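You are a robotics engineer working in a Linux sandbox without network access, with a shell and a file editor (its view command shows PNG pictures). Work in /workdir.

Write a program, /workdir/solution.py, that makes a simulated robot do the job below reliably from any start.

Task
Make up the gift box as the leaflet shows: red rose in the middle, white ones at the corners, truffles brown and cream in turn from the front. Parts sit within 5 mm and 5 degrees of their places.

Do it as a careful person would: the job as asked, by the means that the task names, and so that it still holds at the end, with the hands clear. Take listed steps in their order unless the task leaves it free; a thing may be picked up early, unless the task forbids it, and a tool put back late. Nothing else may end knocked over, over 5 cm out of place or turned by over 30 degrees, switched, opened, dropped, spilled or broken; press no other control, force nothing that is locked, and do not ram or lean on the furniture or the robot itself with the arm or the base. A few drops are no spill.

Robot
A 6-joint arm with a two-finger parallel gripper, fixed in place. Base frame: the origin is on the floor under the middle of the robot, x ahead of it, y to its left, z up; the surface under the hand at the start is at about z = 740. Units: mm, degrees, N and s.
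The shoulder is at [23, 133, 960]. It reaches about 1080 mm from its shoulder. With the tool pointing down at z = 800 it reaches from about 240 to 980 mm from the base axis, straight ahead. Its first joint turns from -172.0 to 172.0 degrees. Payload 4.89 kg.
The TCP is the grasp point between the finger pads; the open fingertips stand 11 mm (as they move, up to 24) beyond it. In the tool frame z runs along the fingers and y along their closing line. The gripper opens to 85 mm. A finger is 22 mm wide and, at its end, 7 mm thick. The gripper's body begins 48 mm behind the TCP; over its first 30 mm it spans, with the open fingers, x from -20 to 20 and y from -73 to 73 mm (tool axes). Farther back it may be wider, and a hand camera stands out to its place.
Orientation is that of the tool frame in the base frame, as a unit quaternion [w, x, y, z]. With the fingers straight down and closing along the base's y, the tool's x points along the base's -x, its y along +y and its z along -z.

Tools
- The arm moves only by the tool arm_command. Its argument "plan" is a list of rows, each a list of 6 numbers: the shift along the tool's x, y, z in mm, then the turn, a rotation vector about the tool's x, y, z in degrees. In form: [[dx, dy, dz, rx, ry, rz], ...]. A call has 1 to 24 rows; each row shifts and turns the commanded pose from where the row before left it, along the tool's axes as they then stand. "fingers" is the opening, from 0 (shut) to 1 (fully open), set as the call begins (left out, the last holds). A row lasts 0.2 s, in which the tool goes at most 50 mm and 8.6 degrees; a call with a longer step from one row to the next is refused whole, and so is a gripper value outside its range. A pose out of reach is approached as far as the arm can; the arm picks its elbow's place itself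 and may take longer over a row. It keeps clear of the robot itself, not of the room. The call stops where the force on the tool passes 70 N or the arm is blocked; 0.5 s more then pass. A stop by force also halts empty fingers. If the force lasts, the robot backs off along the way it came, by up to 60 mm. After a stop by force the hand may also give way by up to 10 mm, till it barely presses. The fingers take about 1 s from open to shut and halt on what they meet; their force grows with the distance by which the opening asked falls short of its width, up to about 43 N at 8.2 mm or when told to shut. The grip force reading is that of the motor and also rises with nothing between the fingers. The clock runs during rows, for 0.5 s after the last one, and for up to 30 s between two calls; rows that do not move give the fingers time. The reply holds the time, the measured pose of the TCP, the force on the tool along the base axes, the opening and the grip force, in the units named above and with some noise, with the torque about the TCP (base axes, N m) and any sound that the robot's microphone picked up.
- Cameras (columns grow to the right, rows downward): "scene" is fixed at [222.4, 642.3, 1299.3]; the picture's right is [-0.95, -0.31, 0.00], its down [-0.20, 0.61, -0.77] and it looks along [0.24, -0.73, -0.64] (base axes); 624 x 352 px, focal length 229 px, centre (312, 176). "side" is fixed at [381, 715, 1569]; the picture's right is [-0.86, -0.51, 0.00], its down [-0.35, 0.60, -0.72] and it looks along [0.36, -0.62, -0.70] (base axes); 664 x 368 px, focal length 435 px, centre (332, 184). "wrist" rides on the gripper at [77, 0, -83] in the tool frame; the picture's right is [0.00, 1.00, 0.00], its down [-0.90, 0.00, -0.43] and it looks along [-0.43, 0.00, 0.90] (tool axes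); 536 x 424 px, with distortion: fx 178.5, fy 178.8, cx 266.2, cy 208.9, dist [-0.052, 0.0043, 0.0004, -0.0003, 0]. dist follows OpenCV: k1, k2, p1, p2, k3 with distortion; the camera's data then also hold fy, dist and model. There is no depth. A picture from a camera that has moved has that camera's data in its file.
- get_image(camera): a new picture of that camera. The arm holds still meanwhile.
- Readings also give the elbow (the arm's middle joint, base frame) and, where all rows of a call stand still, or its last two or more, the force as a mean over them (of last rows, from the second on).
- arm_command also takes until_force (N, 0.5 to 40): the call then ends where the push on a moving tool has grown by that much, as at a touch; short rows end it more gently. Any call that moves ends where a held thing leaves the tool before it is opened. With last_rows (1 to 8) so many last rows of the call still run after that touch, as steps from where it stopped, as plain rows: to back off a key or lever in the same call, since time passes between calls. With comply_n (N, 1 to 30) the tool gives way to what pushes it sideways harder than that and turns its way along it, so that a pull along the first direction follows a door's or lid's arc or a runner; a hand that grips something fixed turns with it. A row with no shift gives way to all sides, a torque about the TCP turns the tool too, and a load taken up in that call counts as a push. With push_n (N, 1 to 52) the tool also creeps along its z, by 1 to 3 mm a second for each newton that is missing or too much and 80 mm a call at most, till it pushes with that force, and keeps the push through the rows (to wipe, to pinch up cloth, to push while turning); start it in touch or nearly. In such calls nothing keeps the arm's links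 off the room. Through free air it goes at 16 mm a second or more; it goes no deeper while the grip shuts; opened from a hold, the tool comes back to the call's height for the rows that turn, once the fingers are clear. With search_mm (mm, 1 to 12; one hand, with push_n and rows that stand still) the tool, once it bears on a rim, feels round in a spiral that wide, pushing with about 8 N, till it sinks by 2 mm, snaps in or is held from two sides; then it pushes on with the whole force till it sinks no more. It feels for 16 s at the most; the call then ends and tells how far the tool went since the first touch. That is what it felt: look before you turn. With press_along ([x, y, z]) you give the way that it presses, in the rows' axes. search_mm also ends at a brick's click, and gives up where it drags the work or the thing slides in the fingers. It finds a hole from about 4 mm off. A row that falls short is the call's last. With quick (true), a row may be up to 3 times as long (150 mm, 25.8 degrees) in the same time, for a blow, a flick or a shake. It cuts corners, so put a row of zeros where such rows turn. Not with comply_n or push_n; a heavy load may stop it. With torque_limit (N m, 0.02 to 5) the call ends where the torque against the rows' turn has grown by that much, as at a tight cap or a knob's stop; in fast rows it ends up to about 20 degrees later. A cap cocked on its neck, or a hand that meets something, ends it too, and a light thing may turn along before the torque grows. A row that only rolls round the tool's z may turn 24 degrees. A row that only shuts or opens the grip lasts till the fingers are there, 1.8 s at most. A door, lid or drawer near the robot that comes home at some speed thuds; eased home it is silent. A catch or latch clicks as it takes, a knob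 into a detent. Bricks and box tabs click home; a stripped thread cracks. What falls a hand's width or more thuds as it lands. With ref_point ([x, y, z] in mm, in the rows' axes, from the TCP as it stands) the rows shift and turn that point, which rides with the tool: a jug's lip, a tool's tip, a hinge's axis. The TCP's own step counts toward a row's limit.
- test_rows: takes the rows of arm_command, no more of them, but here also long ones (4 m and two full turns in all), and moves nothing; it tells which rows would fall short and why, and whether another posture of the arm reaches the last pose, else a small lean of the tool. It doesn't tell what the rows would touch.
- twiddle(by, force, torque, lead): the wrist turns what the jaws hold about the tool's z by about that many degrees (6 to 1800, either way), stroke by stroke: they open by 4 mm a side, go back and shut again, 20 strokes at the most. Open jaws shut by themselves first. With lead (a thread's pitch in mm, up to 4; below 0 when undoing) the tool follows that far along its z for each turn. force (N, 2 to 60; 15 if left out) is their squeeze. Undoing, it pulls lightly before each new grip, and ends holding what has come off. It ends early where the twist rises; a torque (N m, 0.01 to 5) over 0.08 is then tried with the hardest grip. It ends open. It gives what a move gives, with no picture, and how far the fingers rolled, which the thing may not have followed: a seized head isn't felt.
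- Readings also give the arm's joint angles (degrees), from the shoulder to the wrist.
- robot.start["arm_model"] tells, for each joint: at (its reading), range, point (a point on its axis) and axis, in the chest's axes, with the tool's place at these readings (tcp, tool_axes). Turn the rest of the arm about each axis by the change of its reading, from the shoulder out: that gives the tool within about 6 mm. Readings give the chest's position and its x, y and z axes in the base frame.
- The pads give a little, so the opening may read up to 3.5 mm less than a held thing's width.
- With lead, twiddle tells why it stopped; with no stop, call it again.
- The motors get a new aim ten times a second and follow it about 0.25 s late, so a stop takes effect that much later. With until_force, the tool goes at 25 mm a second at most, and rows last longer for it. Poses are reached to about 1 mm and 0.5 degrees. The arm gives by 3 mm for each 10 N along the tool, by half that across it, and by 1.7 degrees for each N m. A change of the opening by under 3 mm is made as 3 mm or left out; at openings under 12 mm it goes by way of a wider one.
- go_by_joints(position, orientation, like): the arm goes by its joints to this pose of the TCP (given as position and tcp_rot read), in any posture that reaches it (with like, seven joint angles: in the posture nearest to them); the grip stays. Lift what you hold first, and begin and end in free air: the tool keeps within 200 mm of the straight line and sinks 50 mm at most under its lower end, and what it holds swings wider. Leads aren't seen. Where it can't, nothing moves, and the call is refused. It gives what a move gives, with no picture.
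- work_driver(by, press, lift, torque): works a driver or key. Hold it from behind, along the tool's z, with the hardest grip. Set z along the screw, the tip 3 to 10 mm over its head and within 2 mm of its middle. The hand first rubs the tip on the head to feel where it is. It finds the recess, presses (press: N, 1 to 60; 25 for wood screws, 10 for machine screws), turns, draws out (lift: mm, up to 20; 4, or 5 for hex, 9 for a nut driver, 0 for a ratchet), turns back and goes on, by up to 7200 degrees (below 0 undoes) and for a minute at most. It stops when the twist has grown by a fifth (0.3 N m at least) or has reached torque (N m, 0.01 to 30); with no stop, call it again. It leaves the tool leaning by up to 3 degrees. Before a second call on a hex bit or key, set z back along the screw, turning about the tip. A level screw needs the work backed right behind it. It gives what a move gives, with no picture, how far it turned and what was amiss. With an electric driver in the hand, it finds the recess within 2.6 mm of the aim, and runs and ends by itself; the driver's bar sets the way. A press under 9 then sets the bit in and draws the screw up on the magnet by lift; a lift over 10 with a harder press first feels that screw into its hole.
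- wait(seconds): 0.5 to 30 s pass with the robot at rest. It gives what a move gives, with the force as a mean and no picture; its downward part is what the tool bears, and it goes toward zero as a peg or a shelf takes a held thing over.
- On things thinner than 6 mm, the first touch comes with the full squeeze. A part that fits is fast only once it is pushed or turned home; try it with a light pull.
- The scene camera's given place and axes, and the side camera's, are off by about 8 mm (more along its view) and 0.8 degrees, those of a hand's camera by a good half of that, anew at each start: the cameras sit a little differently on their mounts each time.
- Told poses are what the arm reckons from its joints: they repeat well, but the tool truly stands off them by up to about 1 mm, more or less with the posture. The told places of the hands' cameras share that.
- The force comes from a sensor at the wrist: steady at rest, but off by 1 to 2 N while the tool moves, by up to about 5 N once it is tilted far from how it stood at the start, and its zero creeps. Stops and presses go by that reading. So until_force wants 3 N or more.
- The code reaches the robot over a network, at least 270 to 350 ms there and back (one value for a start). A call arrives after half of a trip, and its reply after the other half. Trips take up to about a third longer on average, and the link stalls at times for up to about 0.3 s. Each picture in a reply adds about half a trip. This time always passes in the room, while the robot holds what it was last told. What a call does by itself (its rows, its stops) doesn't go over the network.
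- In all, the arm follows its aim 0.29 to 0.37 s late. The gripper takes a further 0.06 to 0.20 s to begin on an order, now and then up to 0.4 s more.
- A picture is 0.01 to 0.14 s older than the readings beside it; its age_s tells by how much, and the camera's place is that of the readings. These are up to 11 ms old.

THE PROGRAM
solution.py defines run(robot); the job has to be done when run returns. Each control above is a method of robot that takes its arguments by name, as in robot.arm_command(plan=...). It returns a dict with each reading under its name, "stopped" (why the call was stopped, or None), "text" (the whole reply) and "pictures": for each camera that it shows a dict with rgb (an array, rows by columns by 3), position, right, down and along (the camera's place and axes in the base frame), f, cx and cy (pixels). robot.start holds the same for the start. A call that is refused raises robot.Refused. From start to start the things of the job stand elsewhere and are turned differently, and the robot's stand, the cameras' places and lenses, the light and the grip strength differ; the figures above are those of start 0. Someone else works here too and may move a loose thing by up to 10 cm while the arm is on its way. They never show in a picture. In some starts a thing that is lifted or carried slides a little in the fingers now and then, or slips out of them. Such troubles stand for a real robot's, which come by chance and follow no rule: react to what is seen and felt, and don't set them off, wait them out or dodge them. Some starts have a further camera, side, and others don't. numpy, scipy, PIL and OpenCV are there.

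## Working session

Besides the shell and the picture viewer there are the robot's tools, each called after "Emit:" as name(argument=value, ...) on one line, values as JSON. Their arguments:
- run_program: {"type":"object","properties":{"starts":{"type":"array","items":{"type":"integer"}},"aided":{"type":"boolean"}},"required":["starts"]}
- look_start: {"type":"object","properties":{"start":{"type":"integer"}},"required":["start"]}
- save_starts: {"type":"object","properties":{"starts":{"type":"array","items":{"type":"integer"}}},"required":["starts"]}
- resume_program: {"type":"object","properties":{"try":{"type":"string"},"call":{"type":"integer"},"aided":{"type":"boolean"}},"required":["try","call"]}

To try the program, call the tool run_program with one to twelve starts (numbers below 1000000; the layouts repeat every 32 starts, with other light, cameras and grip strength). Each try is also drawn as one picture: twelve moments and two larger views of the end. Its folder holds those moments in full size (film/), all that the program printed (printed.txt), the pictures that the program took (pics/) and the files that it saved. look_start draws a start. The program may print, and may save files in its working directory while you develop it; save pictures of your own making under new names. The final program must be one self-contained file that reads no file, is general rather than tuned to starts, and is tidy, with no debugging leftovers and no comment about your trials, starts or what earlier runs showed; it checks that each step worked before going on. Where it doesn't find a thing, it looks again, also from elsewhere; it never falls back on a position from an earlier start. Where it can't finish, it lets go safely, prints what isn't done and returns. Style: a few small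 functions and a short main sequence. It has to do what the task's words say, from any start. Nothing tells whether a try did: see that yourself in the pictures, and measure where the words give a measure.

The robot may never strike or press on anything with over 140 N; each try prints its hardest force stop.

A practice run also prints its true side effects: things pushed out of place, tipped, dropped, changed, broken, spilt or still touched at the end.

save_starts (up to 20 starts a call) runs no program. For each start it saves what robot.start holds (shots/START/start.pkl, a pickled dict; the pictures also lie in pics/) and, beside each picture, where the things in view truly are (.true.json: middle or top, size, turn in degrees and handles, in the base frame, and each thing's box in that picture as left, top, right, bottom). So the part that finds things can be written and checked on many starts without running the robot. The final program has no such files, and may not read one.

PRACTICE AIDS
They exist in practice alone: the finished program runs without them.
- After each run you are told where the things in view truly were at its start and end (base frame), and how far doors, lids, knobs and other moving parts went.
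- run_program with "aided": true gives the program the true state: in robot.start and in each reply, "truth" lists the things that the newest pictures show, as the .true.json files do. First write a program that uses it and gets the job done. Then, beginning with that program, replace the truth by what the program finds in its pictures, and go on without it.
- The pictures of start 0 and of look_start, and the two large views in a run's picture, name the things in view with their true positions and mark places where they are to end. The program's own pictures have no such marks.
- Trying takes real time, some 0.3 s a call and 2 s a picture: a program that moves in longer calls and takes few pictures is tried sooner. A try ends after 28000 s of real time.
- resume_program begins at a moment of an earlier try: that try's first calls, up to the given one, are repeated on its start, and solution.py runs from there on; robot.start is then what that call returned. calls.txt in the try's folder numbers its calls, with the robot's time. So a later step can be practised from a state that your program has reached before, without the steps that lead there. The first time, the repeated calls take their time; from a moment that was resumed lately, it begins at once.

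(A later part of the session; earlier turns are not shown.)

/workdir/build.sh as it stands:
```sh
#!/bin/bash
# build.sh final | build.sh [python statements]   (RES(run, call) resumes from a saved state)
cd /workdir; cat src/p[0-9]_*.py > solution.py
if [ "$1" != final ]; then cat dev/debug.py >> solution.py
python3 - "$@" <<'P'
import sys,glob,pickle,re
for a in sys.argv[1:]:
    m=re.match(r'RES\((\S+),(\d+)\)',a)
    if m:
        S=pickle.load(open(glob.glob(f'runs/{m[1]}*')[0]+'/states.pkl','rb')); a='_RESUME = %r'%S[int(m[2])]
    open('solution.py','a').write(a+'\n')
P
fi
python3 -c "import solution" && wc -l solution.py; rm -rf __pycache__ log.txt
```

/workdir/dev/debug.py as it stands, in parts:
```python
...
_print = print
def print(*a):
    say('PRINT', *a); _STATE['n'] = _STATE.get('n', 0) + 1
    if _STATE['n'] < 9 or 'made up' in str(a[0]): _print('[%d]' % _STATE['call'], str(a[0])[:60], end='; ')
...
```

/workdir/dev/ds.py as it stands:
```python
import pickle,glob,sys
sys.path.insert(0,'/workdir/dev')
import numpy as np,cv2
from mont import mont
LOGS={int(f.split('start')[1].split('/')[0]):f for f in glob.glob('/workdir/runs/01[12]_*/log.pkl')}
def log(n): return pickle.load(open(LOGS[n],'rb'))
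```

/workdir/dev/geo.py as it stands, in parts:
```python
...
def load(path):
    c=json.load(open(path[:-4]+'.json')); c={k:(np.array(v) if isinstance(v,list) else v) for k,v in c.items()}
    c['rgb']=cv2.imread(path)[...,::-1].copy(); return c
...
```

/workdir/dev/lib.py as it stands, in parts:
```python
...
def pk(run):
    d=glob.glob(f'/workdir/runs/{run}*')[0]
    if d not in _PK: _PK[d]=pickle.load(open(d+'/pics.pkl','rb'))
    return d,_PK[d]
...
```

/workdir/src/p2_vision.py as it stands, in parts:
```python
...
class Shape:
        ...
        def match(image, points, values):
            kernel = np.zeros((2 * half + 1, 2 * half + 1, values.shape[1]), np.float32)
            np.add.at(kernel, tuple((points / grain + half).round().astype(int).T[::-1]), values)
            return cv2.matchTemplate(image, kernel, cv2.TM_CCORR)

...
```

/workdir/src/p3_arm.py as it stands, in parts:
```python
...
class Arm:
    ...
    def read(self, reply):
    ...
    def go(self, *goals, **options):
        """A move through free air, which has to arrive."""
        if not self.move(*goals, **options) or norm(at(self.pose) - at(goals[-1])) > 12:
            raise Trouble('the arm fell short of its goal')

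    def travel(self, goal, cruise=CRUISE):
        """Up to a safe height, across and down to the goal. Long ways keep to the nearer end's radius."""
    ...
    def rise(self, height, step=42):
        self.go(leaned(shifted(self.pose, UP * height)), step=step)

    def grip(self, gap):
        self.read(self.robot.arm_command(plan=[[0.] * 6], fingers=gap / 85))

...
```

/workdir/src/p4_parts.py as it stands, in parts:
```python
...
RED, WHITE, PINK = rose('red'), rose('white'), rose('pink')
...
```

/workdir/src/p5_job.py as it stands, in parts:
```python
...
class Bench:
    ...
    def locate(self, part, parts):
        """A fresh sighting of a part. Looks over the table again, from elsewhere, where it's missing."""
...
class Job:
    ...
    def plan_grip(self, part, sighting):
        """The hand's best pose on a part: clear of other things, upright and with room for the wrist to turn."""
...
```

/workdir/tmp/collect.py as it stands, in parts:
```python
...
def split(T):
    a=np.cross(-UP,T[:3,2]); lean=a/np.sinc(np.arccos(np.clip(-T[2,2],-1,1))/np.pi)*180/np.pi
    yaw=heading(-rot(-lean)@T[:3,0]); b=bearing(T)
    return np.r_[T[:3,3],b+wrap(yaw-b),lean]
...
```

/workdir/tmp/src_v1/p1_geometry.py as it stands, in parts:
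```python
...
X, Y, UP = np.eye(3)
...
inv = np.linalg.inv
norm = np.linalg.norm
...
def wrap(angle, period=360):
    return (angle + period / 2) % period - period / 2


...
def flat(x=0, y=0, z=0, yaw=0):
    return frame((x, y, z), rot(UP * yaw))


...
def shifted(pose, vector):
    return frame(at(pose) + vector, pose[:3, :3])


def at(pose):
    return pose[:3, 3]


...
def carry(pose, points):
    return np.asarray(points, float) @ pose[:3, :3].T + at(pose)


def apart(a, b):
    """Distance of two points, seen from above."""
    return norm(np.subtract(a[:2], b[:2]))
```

```bash
cd /workdir && cat src/p5_job.py
```

```text
# ---------------------------------------------------------------- finding things

@dataclass(eq=False)
class Sighting:
    shape: Shape
    pose: np.ndarray
    support: float


class Bench:
    """What the camera has found: the box, the parts in it and the loose ones around it."""

    def __init__(self, arm):
        self.arm, self.box, self.built, self.loose = arm, None, {}, []

    def find_box(self):
        ahead = heading(at(self.arm.pose if self.box is None else self.box))
        for turn in (0, -30, 30, -60, 60, 15, -15, 45, -45):
            spot = flat(*740 * unit(ahead + turn)[:2], TABLE)
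            view = self.arm.look_at(at(spot), 430, ahead + turn)
            for pose, support in BOX.search(view, spot, 300, slack=FREE)[:1]:
                if support > (.45 if self.built else .65):
                    facing = heading(at(pose)) - 90
                    self.box = flat(*at(pose)[:2], TABLE, facing + wrap(yaw_of(pose) - facing, 180))
                    return
        raise Trouble('the box is not in sight')

    def calibrate(self):
        """Finds how the camera sits on the hand, from views all round the box."""
        for _ in range(3):
            self.find_box()
            views = []
            for height, yaw, lean, x in ((240, 90, 0, 0), (240, -90, 0, 0), (150, -45, -15, 0), (170, 0, 0, 50),
                                         (170, 0, 0, -50), (150, 45, 15, 0)):
                middle = carry(self.box, [x, 0, BOX.top])
                views.append(self.arm.look_at(middle, height, yaw_of(self.box) + 90 + yaw, lean=lean))
                found = BOX.search(views[-1], self.box, 25, 5, FREE)[:1] or [(self.box, 0)]
                self.arm.mount, self.box = calibrate(views, BOX, [self.box] * (len(views) - 1) + [found[0][0]])
                if min(BOX.fit(view, self.box, KNOWN)[1] for view in views) < .6:
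                    break
            else:
                self.home = self.box
                return
        raise Trouble('the views of the box disagree')

    def on_table(self, pose):
        """Whether a place is neither in the box nor on the leaflet behind it."""
        x, y, _ = abs(carry(inv(self.box), at(pose)))
        across, back, _ = carry(inv(self.home), at(pose))
        return (x > 134 or y > 97) and back < 135 + 1.2 * max(abs(across) - 150, 0)

    def survey(self, parts, radius=800, turn=0):
        """Looks over the whole table for these parts."""
        wanted = {part.shape: part.foot for part in parts if part.shape.grain > 1} | {PLATE: 0}
        self.loose = [s for s in self.loose if s.shape not in wanted]
        for offset in (27, 8, -11, -30):
            azimuth = heading(at(self.home)) + offset + turn
            spot = radius * unit(azimuth) + UP * TABLE
            view = self.arm.look_at(spot, 390, azimuth - 90, off=0)
            for shape, foot in wanted.items():
                for pose, support in shape.search(view, frame(spot + UP * foot), 380, count=6):
                    if support > .6 and self.on_table(pose):
                        self.note(Sighting(shape, pose, support - apart(at(pose), spot) / 3000))

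    def note(self, new):
        same = [s for s in self.loose if s.shape is new.shape and apart(at(s.pose), at(new.pose)) < 35]
        self.loose = [s for s in self.loose if s not in same] + [max([new, *same], key=lambda s: s.support)]

    def sightings(self, shape):
        """The likeliest first, and among sure ones the nearest."""
        return sorted((s for s in self.loose if s.shape is shape),
                      key=lambda s: (-min(s.support, .75), norm(at(s.pose))))

    def look_closely(self, shape, pose, radius=130):
        """The pose of a thing that should be near this one, from straight above it; or None."""
        height = max(TABLE + 250 - pose[2, 3] - shape.top, 150)
        for rise in (0, 110):
            for _ in range(3):
                view = self.arm.look_at(carry(pose, UP * shape.top), height + rise)
                found = [p for p, support in shape.search(view, pose, radius) if support > .65 and self.on_table(p)]
                if not found:
                    break
                nearest = min(found, key=lambda p: apart(at(p), at(pose)) // 20)
                shift, pose, rise = apart(at(nearest), at(pose)), nearest, 0
                if shift < 12:
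                    return pose
        return None

    def confirm(self, sighting):
        pose = self.look_closely(sighting.shape, sighting.pose)
        if pose is None:
            self.loose.remove(sighting)
        else:
            sighting.pose, sighting.support = pose, 1
        return pose is not None

    def locate(self, part, parts):
        """A fresh sighting of a part. Looks over the table again, from elsewhere, where it's missing."""
        for again in ((740, 9), (860, -9), None):
            for sighting in self.sightings(part.shape):
                if self.confirm(sighting):
                    return sighting
            if again:
                self.survey(parts, *again)
        raise Trouble(f'no {part.name} is in sight')

    def note_beside(self, sighting, parts):
        for part in {part for part in parts if part.beside[:1] == (sighting.shape,)}:
            self.loose = [s for s in self.loose if s.shape is not part.shape]
            for spot in part.beside[1:]:
                pose = sighting.pose @ spot
                pose[2, 3] = TABLE + part.foot
                self.loose.append(Sighting(part.shape, pose, 1))

    def obstacles(self, but):
        """Points on the tops of all other things, and on the leaflet."""
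        leaflet = [[x, 150 + .5 * z, z] for x in range(-260, 261, 20) for z in range(0, 261, 20)]
        loose = [carry(s.pose, s.shape.points) for s in self.loose if s is not but and s.support > .7]
        return np.vstack([carry(self.home, leaflet), carry(self.box, BOX.points), *loose])

    def see_box(self, view):
        """Updates the box's pose from a view. Tells whether it was there."""
        for step, pose in self.built.items():
            if isinstance(step.part.shape, Head):
                view.cover(step.part.shape.corners(self.box @ pose))
        found = [BOX.fit(view, self.box, least=.2)]
        if found[0][1] < .75:
            found += BOX.search(view, self.box, 130, 45)
        pose, support = max(found, key=lambda f: f[1])
        if support > .6:
            self.box = pose
        return support > .6

    def see_built(self, view, step, slack=KNOWN):
        for other, pose in self.built.items():
            if other.base is step:
                view.cover(other.part.shape.corners(self.box @ pose))
        pose, support = step.part.boxed.fit(view, self.box @ self.built[step], slack, least=.2)
        if support > .5:
            self.built[step] = inv(self.box) @ pose
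        return support > .5

    def views_around(self, spot):
        """Four pictures of a spot on the table, from all sides."""
        views = []
        for turn, side in ((45, 1), (45, -1), (-45, -1), (-45, 1)):
            yaw = heading(spot) + turn
            views.append(self.arm.look_at(np.r_[spot[:2], TABLE] + 130 * side * unit(yaw + 90), 300, yaw, off=7))
        return views

    def place(self, step):
        """Where a step's part belongs, in the base frame."""
        return self.box @ self.built.get(step.base, np.eye(4)) @ step.place


# ---------------------------------------------------------------- the job

class Job:
    def __init__(self, robot):
        self.arm = Arm(robot)
        self.bench = Bench(self.arm)
        self.todo = leaflet()
        self.origin = None      # the hand's pose as it took the held part

    @property
    def parts(self):
        return [step.part for step in self.todo]

    def plan_grip(self, part, sighting):
        """The hand's best pose on a part: clear of other things, upright and with room for the wrist to turn."""
        obstacles, plans = self.bench.obstacles(but=sighting), []
        for turn in (0, 180) if part.shape.period < 360 else (0,):
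            pose = sighting.pose @ flat(yaw=turn)
            for rank, grip in enumerate(part.grips):
                upright = pose @ part.grasp(grip)
                goal = shifted(leaned(shifted(upright, UP * 45)), -UP * 45)
                lean = norm(coordinates(goal)[4:])
                if reachable(goal) and lean <= (15 if isinstance(part.shape, Head) else 2):
                    room = min(clearance(goal, part.opening, obstacles), 12)
                    cost = rank + lean - room + abs(twist(goal)) / 60 + 50 * (abs(twist(goal)) > 165)
                    plans.append((cost, len(plans), goal, pose))
        return min(plans)[2:] if plans else (None, None)

    def pull(self, part, pose):
        """Draws a part that lies out of reach nearer, with the fingertips of the leaning hand."""
        arm, top = self.arm, carry(pose, UP * part.shape.top)
        away = hard_way(hand(top + UP * 65, 0))
        outline = carry(pose, part.shape.points) - top
        far_edge = (outline @ unit(away))[abs(outline @ unit(away + 90)) < 8].max()

        def tips(reach, lean, height):
            axes = hand(top, heading(top) + 150, -lean * unit(away + 90))[:3, :3]
            return frame(top + reach * unit(away) + UP * height - fingertip(0) * axes[:, 2], axes)

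        for reach in [far_edge + 14] * int(far_edge < 45) + [20, 10, 0, -10, -20]:
            for lean in range(30, 56, 4):
                if reachable(tips(reach, lean, 26)) and reachable(tips(reach, lean, -12)):
                    arm.grip(0)
                    arm.travel(tips(reach - 40, lean, 80))
                    arm.go(tips(reach, lean, 26))
                    height = arm.lower(tips(reach, lean, -12), step=2, force=3) - 13.5
                    arm.go(tips(reach, lean, height), tips(reach - 70, lean, height), step=10)
                    return arm.go(tips(reach - 100, lean, 80))
        raise Trouble(f'the {part.name} lies out of reach')

    def take(self, part):
        arm, bench = self.arm, self.bench
        for _ in range(7):
            sighting = bench.locate(part, self.parts)
            goal, pose = self.plan_grip(part, sighting)
            if goal is not None:
                break
            self.pull(part, sighting.pose)
        else:
            raise Trouble(f'the {part.name} does not come nearer')
        bench.note_beside(sighting, self.parts)
        on_part = inv(pose) @ goal
        arm.grip(part.opening)
        arm.travel(shifted(goal, UP * 45))
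        pose, support = part.shape.fit(arm.look(), pose)
        if support < .55:
            raise Trouble(f'the {part.name} is no longer there')
        if arm.enter(pose @ on_part, part.depth) > 2.5:
            raise Trouble(f'the fingers met something at the {part.name}')
        for gap in part.closing:
            arm.grip(gap)
            if arm.squeeze > 2.5:
                break
        if arm.gap < .8 or arm.squeeze < 1.5 or abs(arm.gap - part.width) > 2 + part.width / 6:
            arm.grip(part.opening)
            raise Trouble(f'the grip missed the {part.name}')
        bench.loose.remove(sighting)
        arm.load, self.origin = inv(on_part), pose @ on_part
        arm.rise(45, step=15)

    def see_stem(self):
        """Updates a rose's pose in the hand from where its stem ends, seen against the bright stand."""
        arm, views = self.arm, []
        for height in (70, 125):
            arm.travel(leaned(shifted(self.origin, UP * height)))
            views.append(arm.look())
        tip = stem_end(views, flat(z=arm.load[2, 3]))
        if tip is None:
            raise Trouble("the rose's stem is not in sight")
        arm.load = frame(tip, Rotation.align_vectors(-tip, arm.load[:3, 2])[0].as_matrix() @ arm.load[:3, :3])

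    def hover(self, step):
        """Brings the held part over its place and looks at that. Tells whether it's still under the part."""
        arm, bench, part = self.arm, self.bench, step.part
        place = bench.place(step)
        for lift in (part.lift, part.lift + 110):
            goal = shifted(place, UP * (TABLE + lift - place[2, 3])) @ inv(arm.load)
            arm.travel(leaned(goal), cruise=goal[2, 3])
            view = arm.look()
            view.cover(part.shape.corners(view.tool @ arm.load))
            if bench.see_box(view):
                if step.base and step.base.part is not LINER:
                    bench.see_built(view, step.base)
                return apart(at(place), at(bench.place(step))) < 15
        raise Trouble('the box is not where it was')

    def put(self, step):
        arm, part = self.arm, step.part
        for shift in ((0, 0), (.8, .8), (-.8, -.8), (.8, -.8), (-.8, .8)):
            if isinstance(part.shape, Head):
                self.see_stem()
            if not (self.hover(step) or self.hover(step)):
                raise Trouble('the box keeps moving')
            place = self.bench.place(step)
            goal = place @ flat(*shift, part.drop or -2) @ inv(arm.load)
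            arm.go(shifted(goal, UP * min(arm.pose[2, 3] - goal[2, 3], part.sink + 70)), step=20)
            if arm.enter(goal, part.sink + 2, part.sway * place[:3, 0] if part.sway else None) < part.short:
                return arm.release(part.release)
            arm.rise(20, step=10)
            if part.sway:
                break
        raise Trouble(f'the {part.name} does not go in')

    def put_back(self, part):
        arm, pose = self.arm, self.origin @ self.arm.load
        arm.travel(shifted(self.origin, UP * 60))
        arm.enter(self.origin, 45)
        arm.release(part.release)
        self.bench.loose.append(Sighting(part.shape, pose, 1))

    def inspect(self, step):
        """Checks from above that a part sits in its place."""
        bench, part = self.bench, step.part
        for height, turn in ((200, 0), (250, 90)):
            vantage = carry(bench.place(step), [-110 * (part is CARD), 0, part.shape.top])
            yaw = yaw_of(bench.place(step)) if part is CARD else None
            view = self.arm.look_at(vantage, height, yaw, off=5 - 10 * (part is CARD))
            bench.see_box(view)
            pose, support = part.boxed.fit(view, bench.place(step), LOOSE, (6, 4, 2.5, 1.5), least=.2)
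            error = inv(bench.place(step)) @ pose
            if support > .55 and norm(at(error)[:2]) < 5 and abs(error[2, 3]) < 6 and norm(rotvec(error[:3, :3])) < 5:
                bench.built[step] = inv(bench.box) @ bench.place(step)
                return part is LINER or bench.see_built(view, step, LYING)
        raise Astray(f'the {part.name} does not sit in its place', at(bench.place(step)))

    def install(self, step):
        arm, part, spot = self.arm, step.part, None
        for _ in range(4):
            try:
                if spot is not None:
                    arm.grip(0)
                    self.bench.views_around(spot)
                    self.bench.loose.append(Sighting(part.shape, flat(*spot[:2], TABLE + part.foot), 1))
                    spot = None
                if arm.load is not None and not part.foot:
                    self.put_back(part)
                if arm.load is None:
                    self.take(part)
                self.put(step)
                return self.inspect(step)
            except Trouble as trouble:
                print(trouble)
                spot = getattr(trouble, 'spot', spot)
                if 'sit in' in str(trouble): arm.grip(0); self.bench.views_around(spot); break
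        raise Trouble(f'gave up on the {part.name}')


def run(robot):
    job = Job(robot)
    try:
        job.bench.calibrate()
        job.bench.survey(job.parts)
        for plate in job.bench.sightings(PLATE)[:1]:
            job.bench.note_beside(plate, job.parts)
        while job.todo:
            job.install(job.todo[0])
            job.todo.pop(0)
        print('The gift box is made up.')
    except Trouble as trouble:
        print(f'Stopped, because {trouble}. Not done:', ', '.join(part.name for part in job.parts))
    job.arm.rise(100)
```

```bash
cd /workdir && cat dev/debug.py dev/lib.py dev/show.py dev/ed.py; ls runs | tail -30; ls runs/020_start44*
```

```text
# ================= development logging
import pickle, time, traceback
np.set_printoptions(precision=1, suppress=True, linewidth=200)
_LOG = open('log.txt', 'w'); _PICS = {}; _STATE = dict(call=0, truth=None, t=0)
def say(*a):
    _LOG.write('[%d %.0fs] ' % (_STATE['call'], _STATE['t']) + ' '.join(str(x) for x in a) + '\n'); _LOG.flush()
def _p(T):
    if T is None: return 'None'
    tilt = np.degrees(np.arccos(min(1, abs(T[2, 2]))))
    return '(%.1f %.1f %.1f y%.1f%s)' % (*T[:3, 3], yaw_of(T), ' t%.1f' % tilt if tilt > .3 else '')
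class _Robot:
    def __init__(s, r): s.r = r; s.start = r.start; s.Refused = r.Refused
    def arm_command(s, **k):
        _STATE['call'] += 1; r = s.r.arm_command(**k); _STATE['t'] = r['time']
        if r['stopped'] or 'sound' in r['text'] or 'thud' in r['text']: say('   STOP', (r['stopped'] or '')[:60], r['text'][r['text'].find('sound'):][:60] if 'sound' in r['text'] else '', r['position'], r['wrist_force'], r['moment'], r['finger_gap'])
        if 'fingers' in k: say('   grip %.1f -> %.1f f%.1f F%s' % (k['fingers'] * 85, r['finger_gap'], r['grasp_force'], r['wrist_force']))
        return r
    def get_image(s, **k):
        _STATE['call'] += 1; r = s.r.get_image(**k); _STATE['truth'] = r.get('truth'); return r
_print = print
def print(*a):
    say('PRINT', *a); _STATE['n'] = _STATE.get('n', 0) + 1
    if _STATE['n'] < 9 or 'made up' in str(a[0]): _print('[%d]' % _STATE['call'], str(a[0])[:60], end='; ')
_look = Arm.look
def _lk(s):
    v = _look(s); j = _STATE['job']
    _PICS[_STATE['call']] = dict(tool=s.pose, gap=s.gap, mount=s.mount, truth=_STATE['truth'], box=j.bench.box, held=s.load,
                                 built=[(k.part.name, p) for k, p in j.bench.built.items()])
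    return v
Arm.look = _lk
def _fmt(x):
    if isinstance(x, np.ndarray) and x.shape == (4, 4): return _p(x)
    if isinstance(x, (tuple, list)): return '[' + ' '.join(_fmt(y) for y in x[:3]) + ']'
    if isinstance(x, Shape): return x.colour
    if isinstance(x, Part): return x.name
    if isinstance(x, Step): return x.part.name
    if isinstance(x, Sighting): return x.shape.colour + _p(x.pose) + '%.2f' % x.support
    if isinstance(x, (float, np.floating)): return '%.2f' % x
    if isinstance(x, View): return 'v'
    return str(x)
def _wrap(cls, name, extra=None, pre=False):
    if not hasattr(cls, name): return
    f = getattr(cls, name)
    def g(s, *a, **k):
        if pre: say(name.upper(), *map(_fmt, a))
        r = f(s, *a, **k)
        if not pre or extra: say(' ', name, *map(_fmt, a), '->', _fmt(r), extra(s, *a) if extra else '')
        return r
    setattr(cls, name, g)
def _wrapfit(cls):
    f = cls.fit; depth = [0]
    def g(s, view, pose, *a, **k):
        r = f(s, view, pose, *a, **k)
        if not _STATE.get('searching') and not (s is BOX and a and a[0] is KNOWN): say('    fit', s.colour, 'by', _p(inv(pose) @ r[0]), '%.2f' % r[1])
        return r
    cls.fit = g
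    h = cls.search
    def k(s, *a, **kw):
        _STATE['searching'] = 1; r = h(s, *a, **kw); _STATE['searching'] = 0
        if a[2] < 290: say('    search', s.colour, _fmt(r))
        return r
    cls.search = k
_wrapfit(Shape); _wrapfit(Head); _wrapfit(Strip)
_wrap(Bench, 'find_box', lambda s: _p(s.box)); _wrap(Bench, 'calibrate', lambda s: _p(s.box) + str(at(s.arm.mount)) + str(rotvec(s.arm.mount[:3, :3])))
_wrap(Bench, 'survey', lambda s, *a: ' '.join(_fmt(x) for x in s.loose))
_wrap(Bench, 'see_built', lambda s, v, st, *a: _p(s.built.get(st)))
_wrap(Job, 'plan_grip'); _wrap(Job, 'see_stem', lambda s, *a: str(at(s.arm.load)))
_wrap(Arm, 'enter'); 
for _n in ('install', 'pull', 'put', 'inspect', 'put_back', 'centre', 'retrieve', 'rescue'): _wrap(Job, _n, pre=True)
_ins = Job.install
_SHAPES = [BOX, PLATE] + [p.shape for p in (DIVIDER, LINER, BAR, INSERT, CARD, BROWN, CREAM, RED, WHITE, PINK)]
_SAVED = {}; _RESUME = None
def _dump(s):
    b = s.bench
    _SAVED[_STATE['call']] = pickle.dumps(dict(n=len(s.todo), mount=s.arm.mount, offsets=s.arm.offsets, box=b.box, home=b.home, built={s._all.index(k): p for k, p in b.built.items()},
        loose=[(_SHAPES.index(x.shape), x.pose, x.support) for x in b.loose], extra={k: getattr(b, k) for k in ('vacant', 'tints') if hasattr(b, k)}))
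    pickle.dump(_SAVED, open('states.pkl', 'wb'))
def _restore(s):
    r = pickle.loads(_RESUME); b = s.bench; s.arm.mount, s.arm.offsets, b.box, b.home = r['mount'], r['offsets'], r['box'], r['home']
    s.arm.read(s.arm.robot.start); b.built = {s._all[i]: p for i, p in r['built'].items()}; b.loose = [Sighting(_SHAPES[i], p, q) for i, p, q in r['loose']]
    for k, v in r['extra'].items(): setattr(b, k, v)
    s.todo[:] = s._all[len(s._all) - r['n']:]
    b.calibrate = lambda: None; sv = b.survey; nb = b.note_beside
    def once(*a): b.survey = sv
    def once2(*a): b.note_beside = nb
    b.survey = once
    if b.sightings(PLATE): b.note_beside = once2
def _inst(s, step):
    _dump(s)
    if len(s._all) - len(s.todo) >= _LAST: raise Trouble('dev stop')
    try: _ins(s, step)
    except Trouble as t:
        if step.part.lift < 100: raise
        print('SKIP', t)
        if s.arm.load is not None: raise
Job.install = _inst
_init = Job.__init__
def _in(s, r):
    _STATE['job'] = s; _init(s, r); s._all = list(s.todo)
    if _RESUME: _restore(s)
_LAST = 99
Job.__init__ = _in
_run = run
def run(robot):
    t = time.time()
    try: _run(_Robot(robot))
    except Exception: say(traceback.format_exc()); _print(traceback.format_exc()[-300:])
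    pickle.dump(_PICS, open('pics.pkl', 'wb')); say('END real %.0f s' % (time.time() - t))
def _truth(name, p):
    return min([t for t in _STATE['truth'] if name in t['name']], key=lambda t: norm(np.array(t['centre']) - p))
import sys,glob,pickle,time
sys.path.insert(0,'/workdir/dev')
for f in sorted(glob.glob('/workdir/src/p[0-9]_*.py')): exec(compile(open(f).read(),f,'exec'))
from ds import LOGS,log,mont
np.set_printoptions(precision=2,suppress=True,linewidth=160)
def tpose(t): return flat(*t['centre'][:2],t['foot_top_z'][0],t['yaw'])
def draw(view,shape,pose,im=None,s=2,col=(0,255,255)):
    if im is None: im=cv2.resize(view.rgb[...,::-1].clip(0,255).astype(np.uint8),None,fx=s,fy=s,interpolation=cv2.INTER_CUBIC)
    if shape is None: return im
    t=Trace(view,shape,pose,1.5); P=carry(pose,t.points); ok=(abs(t.misfit(pose))<1)&(t.strength>.5)
    for u,o,se in zip(view.project(P),ok,t.seen): cv2.circle(im,tuple(((u+.5)*s-.5).round().astype(int)),1,col if o else (0,0,255) if se else (255,0,0),-1)
    return im
import json
def old(run,pic,gap=30):
    f=glob.glob(f'/workdir/runs/{run}_*/pics/{pic:03d}_wrist.png')[0]; c=json.load(open(f[:-4]+'.json')); c['rgb']=cv2.imread(f)[...,::-1].copy(); c['dist']=np.array(c['dist'])
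    v=View(c,np.eye(4),gap,nudge(np.load('/workdir/tmp/m0.npy')))
    C=frame([77,0,-83],np.array([[0,1,0],[-.903,0,-.43],[-.43,0,.903]]).T); v.tool=v.told@inv(C); return v
def rect(v,plane,r,g=.2,grid=10,crop=None):
    rgb,_=v.top_view(plane,r,g); im=np.ascontiguousarray(rgb[::-1,:,::-1].clip(0,255).astype(np.uint8)); c=im.shape[0]//2
    for x in range(-200,201,grid):
        for y in range(-200,201,grid): cv2.drawMarker(im,(int(round(c+x/g)),int(round(c-y/g))),(0,0,255) if x==0 or y==0 else (255,0,0),0,4)
    return im if crop is None else im[c-int(crop/g):c+int(crop/g)]
_PK={}
def pk(run):
    d=glob.glob(f'/workdir/runs/{run}*')[0]
    if d not in _PK: _PK[d]=pickle.load(open(d+'/pics.pkl','rb'))
    return d,_PK[d]
def vw(run,n):
    d,P=pk(run); r=P[n]; f=sorted(glob.glob(f'{d}/pics/*_wrist.png'),key=lambda f:int(f.split('/')[-1].split('_')[0]))[1+list(P).index(n)]; c=json.load(open(f[:-4]+'.json')); c['rgb']=cv2.imread(f)[...,::-1].copy(); c['dist']=np.array(c['dist'])
    return View(c,r['tool'],r['gap'],r['mount']),r
exec(open('dev/lib.py').read())
# show.py cols scale crop run:call[:PART] ...   (nearest picture at or after the call)
cols,s=int(sys.argv[1]),float(sys.argv[2]); x0,y0,x1,y1=map(int,sys.argv[3].split(',')) if sys.argv[3]!='-' else (0,0,536,300)
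ims=[];lab=[]
for a in sys.argv[4:]:
    f=a.split(':'); run=f[0] if '_' in f[0] else RUN+'_start'+f[0]; RUN=run.split('_')[0]
    n=min(k for k in pk(run)[1] if k>=int(f[1])); v,r=vw(run,n); im=draw(v,None,None,s=s)
    if len(f)>2:
        if f[2]=='BOX': im=draw(v,BOX,r['box'],im,s=s)
        elif r['held'] is not None: im=draw(v,eval(f[2]).shape,v.tool@r['held'],im,s=s)
    ims.append(im[int(y0*s):int(y1*s),int(x0*s):int(x1*s)]); lab.append(run.split('start')[1]+':%d'%n)
mont(ims,cols,'tmp/a.png',1,lab)
def edit(f,*pairs):
    s=open(f).read()
    for a,b in zip(pairs[::2],pairs[1::2]):
        assert s.count(a)==1,(s.count(a),a)
        s=s.replace(a,b)
    open(f,'w').write(s)
def between(f,a,b,new):
    s=open(f).read(); i=s.index(a); j=s.index(b,i+1) if b else len(s); open(f,'w').write(s[:i]+new+s[j:])
012_start56
012_start60
013_start56
014_start56
015_start32
015_start33
016_start32
016_start33
016_start35
016_start36
016_start37
016_start38
017_start32
017_start33
017_start35
017_start36
017_start37
017_start38
018_start39
018_start42
018_start43
018_start44
018_start45
018_start46
019_start43
020_start43
020_start44
020_start45
020_start46
021_start43
calls.txt
film
film.png
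log.txt
pics
pics.pkl
printed.txt
solution.py
states.pkl
```

View /workdir/start0/pics/000_side.png

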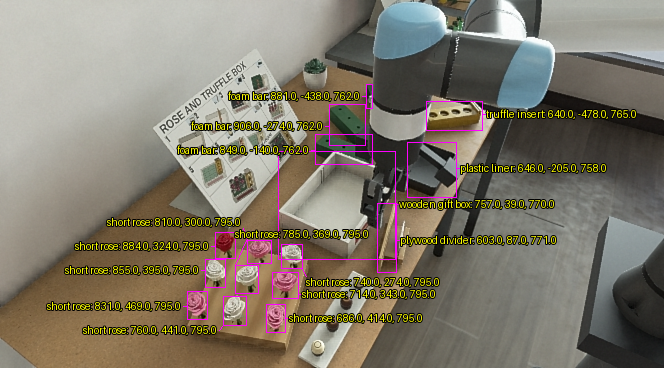

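```bash
cd /workdir && grep -n "INSTALL" runs/020_start44/log.txt | head; awk '/INSTALL liner/{f=1} f' runs/020_start44/log.txt | cut -c1-190 | head -70
```

```text
10:[23 55s] INSTALL divider
27:[44 102s] INSTALL liner
41:[68 148s] INSTALL foam bar
[44 102s] INSTALL liner
[46 106s]     search black [[(578.9 -285.5 740.0 y-93.0) 0.99] [(576.5 -281.5 740.0 y-3.1) 0.51] [(578.1 -302.8 740.0 y-93.0) 0.50]]
[46 106s]   plan_grip liner black(578.9 -285.5 740.0 y-93.0)1.00 -> [(574.6 -367.9 783.3 y177.0) (578.9 -285.5 740.0 y-93.0)] 
[47 109s]    grip 20.0 -> 20.1 f0.1 F[-0.2, 0.5, 0.2]
[49 112s]     fit black by (0.1 -0.0 0.0 y-0.1) 0.96
[54 123s]   enter (574.5 -368.1 783.3 y177.0) 17 -> -1.25 
[55 125s]    grip 0.0 -> 2.6 f22.0 F[-0.1, 0.2, 0.0]
[56 126s] PUT liner
[58 130s]     fit white by (-0.2 -0.1 0.0 y0.0) 1.00
[64 142s]   enter (717.5 -53.1 823.3 y177.2) 22 None -> -0.07 
[65 143s]    grip 13.6 -> 13.9 f0.1 F[0.3, 0.9, 0.3]
[66 145s] INSPECT liner
[68 148s]     fit white by (0.2 0.3 0.0 y-0.0) 0.91
[68 148s]     fit black by (-1.9 -1.9 1.3 y0.3 t3.3) 1.00
[68 148s] INSTALL foam bar
[70 152s]     search green [[(809.3 -216.3 740.0 y-2.9) 0.94] [(794.5 -300.8 740.0 y-8.0) 0.81] [(864.9 -219.2 740.0 y-2.9) 0.52]]
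[70 152s]   plan_grip foam bar green(809.3 -216.3 740.0 y-2.9)1.00 -> [(809.3 -216.3 788.5 y177.1) (809.3 -216.3 740.0 y-2.9)] 
[71 154s]    grip 62.0 -> 62.0 f0.1 F[0.0, 0.9, 0.2]
[73 157s]     fit green by (-0.4 0.3 0.0 y-0.1) 0.92
[76 166s]   enter (809.0 -216.0 788.5 y177.0) 17 -> -1.15 
[77 168s]    grip 44.0 -> 47.9 f14.0 F[-0.2, 0.7, 2.6]
[78 170s] PUT foam bar
[80 174s]     fit white by (-0.1 -0.2 0.0 y0.0) 0.89
[87 192s]   enter (665.5 32.1 823.5 y87.2) 27 [-0.2 -3.5  0. ] -> -1.34 
[88 193s]    grip 57.5 -> 57.8 f0.1 F[0.3, 1.1, 0.0]
[89 195s] INSPECT foam bar
[91 197s]     fit white by (0.1 -0.6 0.0 y-0.1) 0.95
[91 197s]     fit green by (5.8 0.1 15.6 y0.2 t9.3) 0.97
[93 199s]     fit white by (-0.1 0.3 0.0 y-0.0) 0.94
[93 199s]     fit green by (5.6 0.1 15.5 y0.2 t7.9) 0.90
[93 199s] PRINT the foam bar does not sit in its place
[94 202s]    grip 0.0 -> 0.0 f19.6 F[0.5, 0.2, -0.4]
[102 219s] PRINT Stopped, because gave up on the foam bar. Not done: foam bar, foam bar, foam bar, insert, brown truffle, cream truffle, brown truffle, cream truffle, card, red rose, white r
[103 221s] END real 125 s
```

```bash
cd /workdir && python3 dev/show.py 3 1 - 020_start44:70 44:80 44:85 44:91 44:95 44:97 2>&1 | tail -3
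```

```text
(no output)
```

```bash
cd /workdir && cat > tmp/t.py <<'E'
exec(open('dev/lib.py').read())
d,P=pk('020_start44')
for n in (58,68,80,91,93,96):
    n=min(k for k in P if k>=n); r=P[n]
    if r['truth'] is None: print(n,None); continue
    B=[t for t in r['truth'] if 'gift box' in t['name']]
    if not B: continue
    Bp=flat(*B[0]['centre'][:2],740,B[0]['yaw'])
    for t in r['truth']:
        c=carry(inv(Bp),t['centre'])
        if abs(c[0])<140 and abs(c[1])<100: print(n,t['name'],c,round(wrap(t['yaw']-B[0]['yaw'],180),1),t['foot_top_z'],{k:v for k,v in t.items() if k in('tilt','size')})
E
python3 tmp/t.py
```

```text
58 wooden gift box [ 0. -0. 30.] 0.0 [740.0, 800.0] {'size': [268.0, 194.0, 60.0], 'tilt': 0}
58 plywood divider [56.13 -1.06 33.  ] 0.0 [748.0, 798.0] {'size': [6.0, 175.0, 50.0], 'tilt': 0}
58 plastic liner [-38.    -0.99 105.  ] 0.0 [826.0, 864.0] {'size': [168.0, 174.0, 36.0], 'tilt': 0}
68 wooden gift box [ 0. -0. 30.] 0.0 [740.0, 800.0] {'size': [268.0, 194.0, 60.0], 'tilt': 0}
68 plywood divider [56.13 -1.06 33.  ] 0.0 [748.0, 798.0] {'size': [6.0, 175.0, 50.0], 'tilt': 0}
68 plastic liner [-41.    -1.15  26.  ] 0.0 [748.0, 784.0] {'size': [168.0, 174.0, 36.0], 'tilt': 0}
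80 wooden gift box [ 0. -0. 30.] 0.0 [740.0, 800.0] {'size': [268.0, 194.0, 60.0], 'tilt': 0}
80 plywood divider [56.13 -1.06 33.  ] 0.0 [748.0, 798.0] {'size': [6.0, 175.0, 50.0], 'tilt': 0}
80 plastic liner [-41.    -1.15  26.  ] 0.0 [748.0, 784.0] {'size': [168.0, 174.0, 36.0], 'tilt': 0}
80 foam bar [-37.07 -57.02 106.  ] 1.0 [823.0, 868.0] {'size': [159.0, 54.0, 44.0], 'tilt': 0}
91 wooden gift box [ 0. -0. 30.] 0.0 [740.0, 800.0] {'size': [268.0, 194.0, 60.0], 'tilt': 0}
91 plywood divider [56.13 -1.06 33.  ] 0.0 [748.0, 798.0] {'size': [6.0, 175.0, 50.0], 'tilt': 0}
91 plastic liner [-38.    -0.99  26.  ] 0.0 [748.0, 784.0] {'size': [168.0, 174.0, 36.0], 'tilt': 0}
91 foam bar [-36.07 -56.97  50.  ] 0.0 [752.0, 828.0] {'size': [159.0, 54.0, 44.0], 'tilt': 12}
93 wooden gift box [ 0. -0. 30.] 0.0 [740.0, 800.0] {'size': [268.0, 194.0, 60.0], 'tilt': 0}
93 plywood divider [56.13 -1.06 33.  ] 0.0 [748.0, 798.0] {'size': [6.0, 175.0, 50.0], 'tilt': 0}
93 plastic liner [-38.    -0.99  26.  ] 0.0 [748.0, 784.0] {'size': [168.0, 174.0, 36.0], 'tilt': 0}
93 foam bar [-36.07 -56.97  50.  ] 0.0 [752.0, 828.0] {'size': [159.0, 54.0, 44.0], 'tilt': 12}
96 wooden gift box [ 0. -0. 30.] 0.0 [740.0, 800.0] {'size': [268.0, 194.0, 60.0], 'tilt': 0}
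96 plywood divider [56.13 -1.06 33.  ] 0.0 [748.0, 798.0] {'size': [6.0, 175.0, 50.0], 'tilt': 0}
96 plastic liner [-38.    -0.99  26.  ] 0.0 [748.0, 784.0] {'size': [168.0, 174.0, 36.0], 'tilt': 0}
96 foam bar [-36.07 -56.97  50.  ] 0.0 [752.0, 828.0] {'size': [159.0, 54.0, 44.0], 'tilt': 12}
```

View /workdir/tmp/a.png

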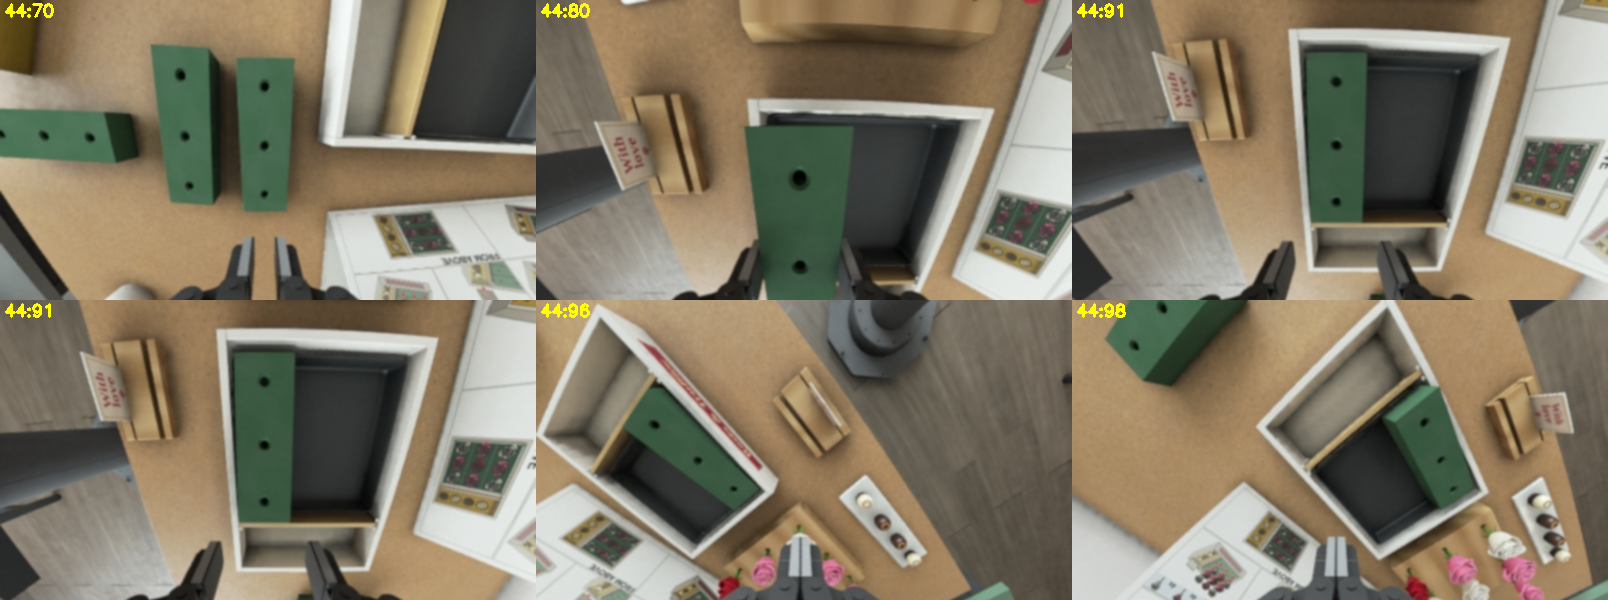

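```bash
cd /workdir && cat > tmp/t.py <<'E'
exec(open('dev/lib.py').read())
import os
for d in sorted(glob.glob('runs/01[6-9]*')+glob.glob('runs/020*')):
    if not os.path.exists(d+'/pics.pkl'): continue
    P=pickle.load(open(d+'/pics.pkl','rb')); out=[]
    for n,r in P.items():
        if r['truth'] is None or r.get('held') is None or not 28<r['gap']<42: continue
        R=[carry(inv(r['tool']),t['centre']) for t in r['truth'] if 'rose' in t['name']]
        R=[c for c in R if norm(c[:2])<20 and c[2]<80]
        if R: out.append('%d:%.0f'%(n,R[0][2]))
    if out: print(d[5:],' '.join(o.split(':')[1] for o in out))
E
python3 tmp/t.py; awk '/INSTALL red rose/{f=1} f' runs/020_start46/log.txt | cut -c1-170 | head -24
```

```text
016_start32 43 43 44 43 44 44 45 45 43 43 44 42 43 43
016_start33 43 43 44 44 40 39 39 38 43 43 39 36 35 44 43
016_start35 44 43 44 44 43 44 42 43 42 41 41 41 40 43 43 44 44 43 43 38 38 38 39 39 38 38 39 38 39 39 39 38 39 39 40 40 40 39 40 39 39 39 40 39 40 44 44 44 44 44 44 44 45 44 44 44 44 42 43 42 43 43 43 43 43 42 43 43 43 43 43 43 43 44 43 43 44
016_start36 43
016_start37 43 41 30 44 44 43 43 44 42 39 41 41 42 43 39 33 25 43 44 43 43 42 42 43 43 44 42 42 41
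018_start39 44 43 44 43 44 43 43
020_start43 44 44 44 44 44 44 44 43 44 44 44 44 43 43 43 43 43 43 44 44 44 44 44 44 44 44 43
020_start46 44 44 44 43 43 44 43 44 43 44 44 43 44 44 44 43 43 43 42 43 42 42 43 42 42 42
[281 610s] INSTALL red rose
[283 614s]     search red [[(897.0 227.6 745.0 y-100.1) 1.00]]
[283 614s]   plan_grip red rose red(897.0 227.6 745.0 y-100.1)1.00 -> [(897.0 227.6 838.1 y-100.1) (897.0 227.6 745.0 y79.9)] 
[284 617s]    grip 52.0 -> 52.0 f0.1 F[0.5, -0.7, 0.7]
[286 621s]     fit red by (0.0 0.0 0.0 y-0.0) 1.00
[291 632s]   enter (897.0 227.6 838.1 y-100.1) 22 -> -0.14 
[292 633s]    grip 43.0 -> 42.8 f0.0 F[0.6, 0.1, 0.3]
[293 635s]    grip 40.0 -> 40.0 f0.1 F[0.6, 0.0, 0.1]
[294 636s]    grip 37.0 -> 37.2 f0.5 F[0.6, 0.5, 0.4]
[295 638s]    grip 34.0 -> 35.6 f5.0 F[0.5, -0.1, 0.9]
[296 639s] PUT red rose
[300 642s]   see_stem -> None [-1.   2.6 93.1]
[302 648s]     fit white by (-0.2 -0.0 0.0 y0.0) 1.00
[302 648s]     fit green by (0.2 0.5 0.0 y-0.0) 0.64
[302 648s]   see_built v foam bar -> True (-39.1 -0.0 12.0 y-0.0)
[304 654s]    STOP stopped in row 16: the held thing left the tool; the command  [787.6, -21.2, 911.3] [1.2, -0.4, 0.3] [0.04, 0.15, 0.01] 34.4
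[304 654s] PRINT the part slipped out of the fingers
[305 655s]    grip 0.0 -> 0.0 f24.5 F[1.2, -0.5, 0.3]
[315 674s]     search red [[(747.2 -48.9 745.0 y47.8) 1.00]]
[317 676s]     search red [[(745.3 -50.7 745.0 y46.7) 1.00]]
[325 693s]   survey [red rose white rose white rose] 740 9 -> None green(934.9 -477.2 740.0 y42.0)0.56 pale(657.7 -48.9 746.5 y-164.9)1.00 white(759.1 330.5 745.0 y112.0)
[333 712s]   survey [red rose white rose white rose] 860 -9 -> None green(934.9 -477.2 740.0 y42.0)0.56 pale(657.7 -48.9 746.5 y-164.9)1.00 white(763.1 164.1 745.0 y-175.
[333 712s] PRINT no red rose is in sight
[342 734s]   survey [red rose white rose white rose] 740 9 -> None green(934.9 -477.2 740.0 y42.0)0.56 pale(657.7 -48.9 746.5 y-164.9)1.00 white(759.0 330.7 745.0 y115.0)
```

```bash
cd /workdir && cat > tmp/t.py <<'E'
exec(open('dev/lib.py').read())
import os,re
for d in sorted(glob.glob('runs/01[0-9]*')+glob.glob('runs/020*')):
    if not os.path.exists(d+'/pics.pkl') or not os.path.exists(d+'/log.txt'): continue
    try: P=pickle.load(open(d+'/pics.pkl','rb'))
    except Exception: continue
    out=[]
    for n,r in P.items():
        if r.get('truth') is None or r.get('held') is None: continue
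        H=r['tool']@r['held']
        R=[t for t in r['truth'] if apart(np.array(t['centre']),at(H))<15 and t['foot_top_z'][0]>770 and 'rose' not in t['name']]
        if R:
            t=R[0]; out.append((n,'%s%+.0f'%(t['name'].split()[-1][0],t['centre'][2]-t['size'][2]/2-H[2,3])))
    for l in open(d+'/log.txt'):
        m=re.match(r'\[(\d+) ',l)
        if m and 'INSTALL' in l: cur=l.split('INSTALL')[1].split()[-1]
        if m and 'PRINT' in l and 'slip' in l: out.append((int(m[1]),'OUT:'+cur))
    print(d[5:],' '.join(o for n,o in sorted(out)))
E
python3 tmp/t.py
```

```text
015_start32 d-5 l-1 l-2 l-2 l-2 l-1 l-2 l-3
015_start33 d-0 l-10 b+0 b-0 b+0 b-1 b-0 b-1
016_start32 d-0 OUT:liner l-1 b-0 b-0 b-2 b-5 b-4 i+0 OUT:rose OUT:rose
016_start33 d-0 l-9 b-0 b-1 b-5 b+0 b-0 i-1 OUT:rose OUT:rose OUT:rose OUT:rose
016_start35 d+1 l-1 b-0 OUT:bar b-0 b-0 b+0 b+0 b+0 b-0 i-0 OUT:rose
016_start36 OUT:divider d+6 l-2 OUT:bar b-3 b+0 OUT:insert OUT:insert i-1 i+0 i-1
016_start37 d+1 l-2 b+0 b-0 b-0 i+0 OUT:rose OUT:rose
016_start38 d-0 l-2 l-2 OUT:liner l-1 b-1 b+0 b+0 b-0 b-0 b+0 OUT:bar b+0 b+1 b-1 OUT:bar b-4 OUT:bar i+1 i+1 i+2 i+2 i+3 i+2 i+1 i+2 i+2 i+2 i+0 i+0 i+2 i+2 i+2 i+2 i+1 i+1 i+2 i+2
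018_start39 d+0 l-0 b-1 b-1 b-1 i-2
018_start42 d+1 l-0 b-2 b-1 b-1 b-1 b-1 b-0 b-0 b-2 b-1 b-1 b-2 b-2 b-1 b-4 b-5 b-5 b-5 b-4 b-4 b-8 b-9 b-8 b-8 b-1 b-0 b+7 b+18 b+21 b+21 b+11 b+11 b+12 b+12 b+12 b+11 b-40 b+12 b+13 b+14 b+14 b+15 b-34 b+14 b+14 b+14 b+14 b+13 b-35 b+11 b+11 b+11 b+11 b+13 b-35 b+10 b+11 b+11 b+11 b+11
018_start43 d-0 l-1 b-2 b-3 b-3 b-3 b-4 b-3 b-3 b-8 b-8 b-8 b-8 b-8 b-8 b-3 b-2 b-2 b-2 b-2 b-2 b-1 b-2 b-1 b-1 b-1 b-1
018_start44 d+1 l-0 b-1 b-0 b-1 b-1 b-1 b-1 b-1 b-0 b-1 b-1 b-0 b-0 b+0 OUT:bar b-1 b-1 b-1 b-1 b-1 b-1 b-2 b-2 b-2 b-2 b-1 b-2
018_start45 d-0 l-1 b-0 b-1 b-1 b-1 b-0 b-1 b-1 b-2 b-1 b-1 b-1 b-1 b-1 b-1 b-1 b+0 b-1 b-1 b-0 b-2 b-1 b-1 b-1 b-2 b-1 b-1 b-1 b-1 b-1 b-1 b-1
018_start46 d+1 l+0 b-2 b-2 b-2 b-2 b-2 b-2 b-2 OUT:bar b-1 b-0 b-1 b-0 b-0 b+0 b-2 b-2 b-2 b-2 b-2 b-3 b-2 b-2 b-3 b-2 b-2 b-2
020_start43 d-0 l-5 b-7 b-2 b-0 i-3
020_start44 d-13 l+1 b-0
020_start45 d+1 l-1 b-2 b-2 b-1
020_start46 d+1 l+0 b-2 b-1 b-9 i-1 OUT:rose
```

```bash
cd /workdir && grep -n "INSTALL" runs/020_start43/log.txt | cut -d: -f2 | tr '\n' ' '; cat > tmp/exp.py <<'E'
def _exp(robot):
    job = Job(robot); arm, bench = job.arm, job.bench
    for part in (RED, WHITE, PINK):
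        s = bench.locate(part, job.parts); goal, pose = job.plan_grip(part, s)
        arm.grip(52); arm.travel(shifted(goal, UP * 45)); out = []
        for depth in (6, 11, 16, 22, 28, 34, 40):
            arm.go(shifted(goal, UP * (22 - depth)), step=8)
            for g in (40, 37, 34, 31):
                arm.grip(g)
                if arm.squeeze > 5.5: break
            out.append('%d:%d>%.1f/%.1f' % (depth, g, arm.gap, arm.squeeze)); arm.grip(52)
        _print(part.name, *out); arm.rise(80)
_run = _exp
E
./build.sh "RES(020_start43,293)" "$(cat tmp/exp.py)"
```

```text
[23 55s] INSTALL divider [44 102s] INSTALL liner [74 160s] INSTALL foam bar [99 212s] INSTALL foam bar [124 265s] INSTALL foam bar [157 347s] INSTALL insert [179 396s] INSTALL brown truffle [200 445s] INSTALL cream truffle [221 490s] INSTALL brown truffle [245 541s] INSTALL cream truffle [269 592s] INSTALL card [293 642s] INSTALL red rose [322 701s] INSTALL white rose [350 753s] INSTALL white rose [381 811s] INSTALL white rose [412 873s] INSTALL white rose [443 932s] INSTALL pink rose [472 988s] INSTALL pink rose [504 1047s] INSTALL pink rose [532 1101s] INSTALL pink rose 1103 solution.py
```

Emit:
resume_program(try="020_start43", call=293, aided=true)

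```text
start 43: the program ran to its end; ended at 872 s after 139 calls; force stops 0; side effects: none; picture: runs/022_start43/film.png
truly, at the start (base frame, mm): wooden gift box middle [761.0, -65.0, 770.0], turned -90.0 degrees; plywood divider middle [623.0, -160.0, 771.0], turned 0.0 degrees; plastic liner middle [653.0, -369.0, 758.0], turned 9.0 degrees; foam bar middle [845.0, -270.0, 762.0], turned -1.0 degrees; foam bar middle [848.0, -367.0, 762.0], turned -2.0 degrees; foam bar middle [895.0, -516.0, 762.0], turned 66.0 degrees; short rose middle [753.0, 348.0, 795.0], turned -73.0 degrees; short rose middle [825.0, 372.0, 795.0], turned -33.0 degrees; short rose middle [724.0, 183.0, 795.0], turned 7.0 degrees; short rose middle [795.0, 205.0, 795.0], turned 47.0 degrees; short rose middle [871.0, 225.0, 795.0], turned 87.0 degrees; short rose middle [677.0, 326.0, 795.0], turned 127.0 degrees; short rose middle [845.0, 298.0, 795.0], turned 167.0 degrees; short rose middle [702.0, 253.0, 795.0], turned -153.0 degrees; short rose middle [774.0, 275.0, 795.0], turned -113.0 degrees; truffle insert middle [636.0, -560.0, 765.0], turned 106.0 degrees
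truly, at the end (base frame, mm): wooden gift box middle [761.0, -66.0, 770.0], turned -90.0 degrees; plywood divider middle [761.0, -123.0, 773.0], turned 90.0 degrees; plastic liner middle [761.0, -27.0, 766.0], turned 89.0 degrees; foam bar middle [707.0, -27.0, 774.0], turned -90.0 degrees; foam bar middle [818.0, -28.0, 774.0], turned -91.0 degrees; foam bar middle [763.0, -27.0, 774.0], turned 89.0 degrees; short rose middle [753.0, 349.0, 795.0], turned -73.0 degrees; short rose middle [825.0, 373.0, 795.0], turned -33.0 degrees; short rose middle [724.0, 183.0, 795.0], turned 7.0 degrees; short rose middle [795.0, 205.0, 795.0], turned 47.0 degrees; short rose middle [870.0, 224.0, 795.0], turned 86.0 degrees; short rose middle [677.0, 325.0, 795.0], turned 127.0 degrees; short rose middle [845.0, 297.0, 795.0], turned 166.0 degrees; short rose middle [704.0, 255.0, 795.0], turned -146.0 degrees; short rose middle [775.0, 275.0, 795.0], turned -113.0 degrees; truffle insert middle [761.0, -162.0, 773.0], turned -91.0 degrees
red rose 6:31>31.7/2.0 11:31>32.6/5.2 16:31>33.9/8.2 22:31>34.6/9.3 28:31>34.6/8.6 34:31>34.6/8.9 40:31>33.9/9.1
white rose 6:31>33.6/8.7 11:34>36.5/6.0 16:34>35.8/5.6 22:31>34.9/12.2 28:31>34.9/10.0 34:31>34.9/10.0 40:31>34.6/9.7
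pink rose 6:31>31.4/0.0 11:31>33.3/7.3 16:31>33.3/6.2 22:31>33.3/3.8 28:31>32.6/5.4 34:31>32.6/3.9 40:31>32.6/3.5
```

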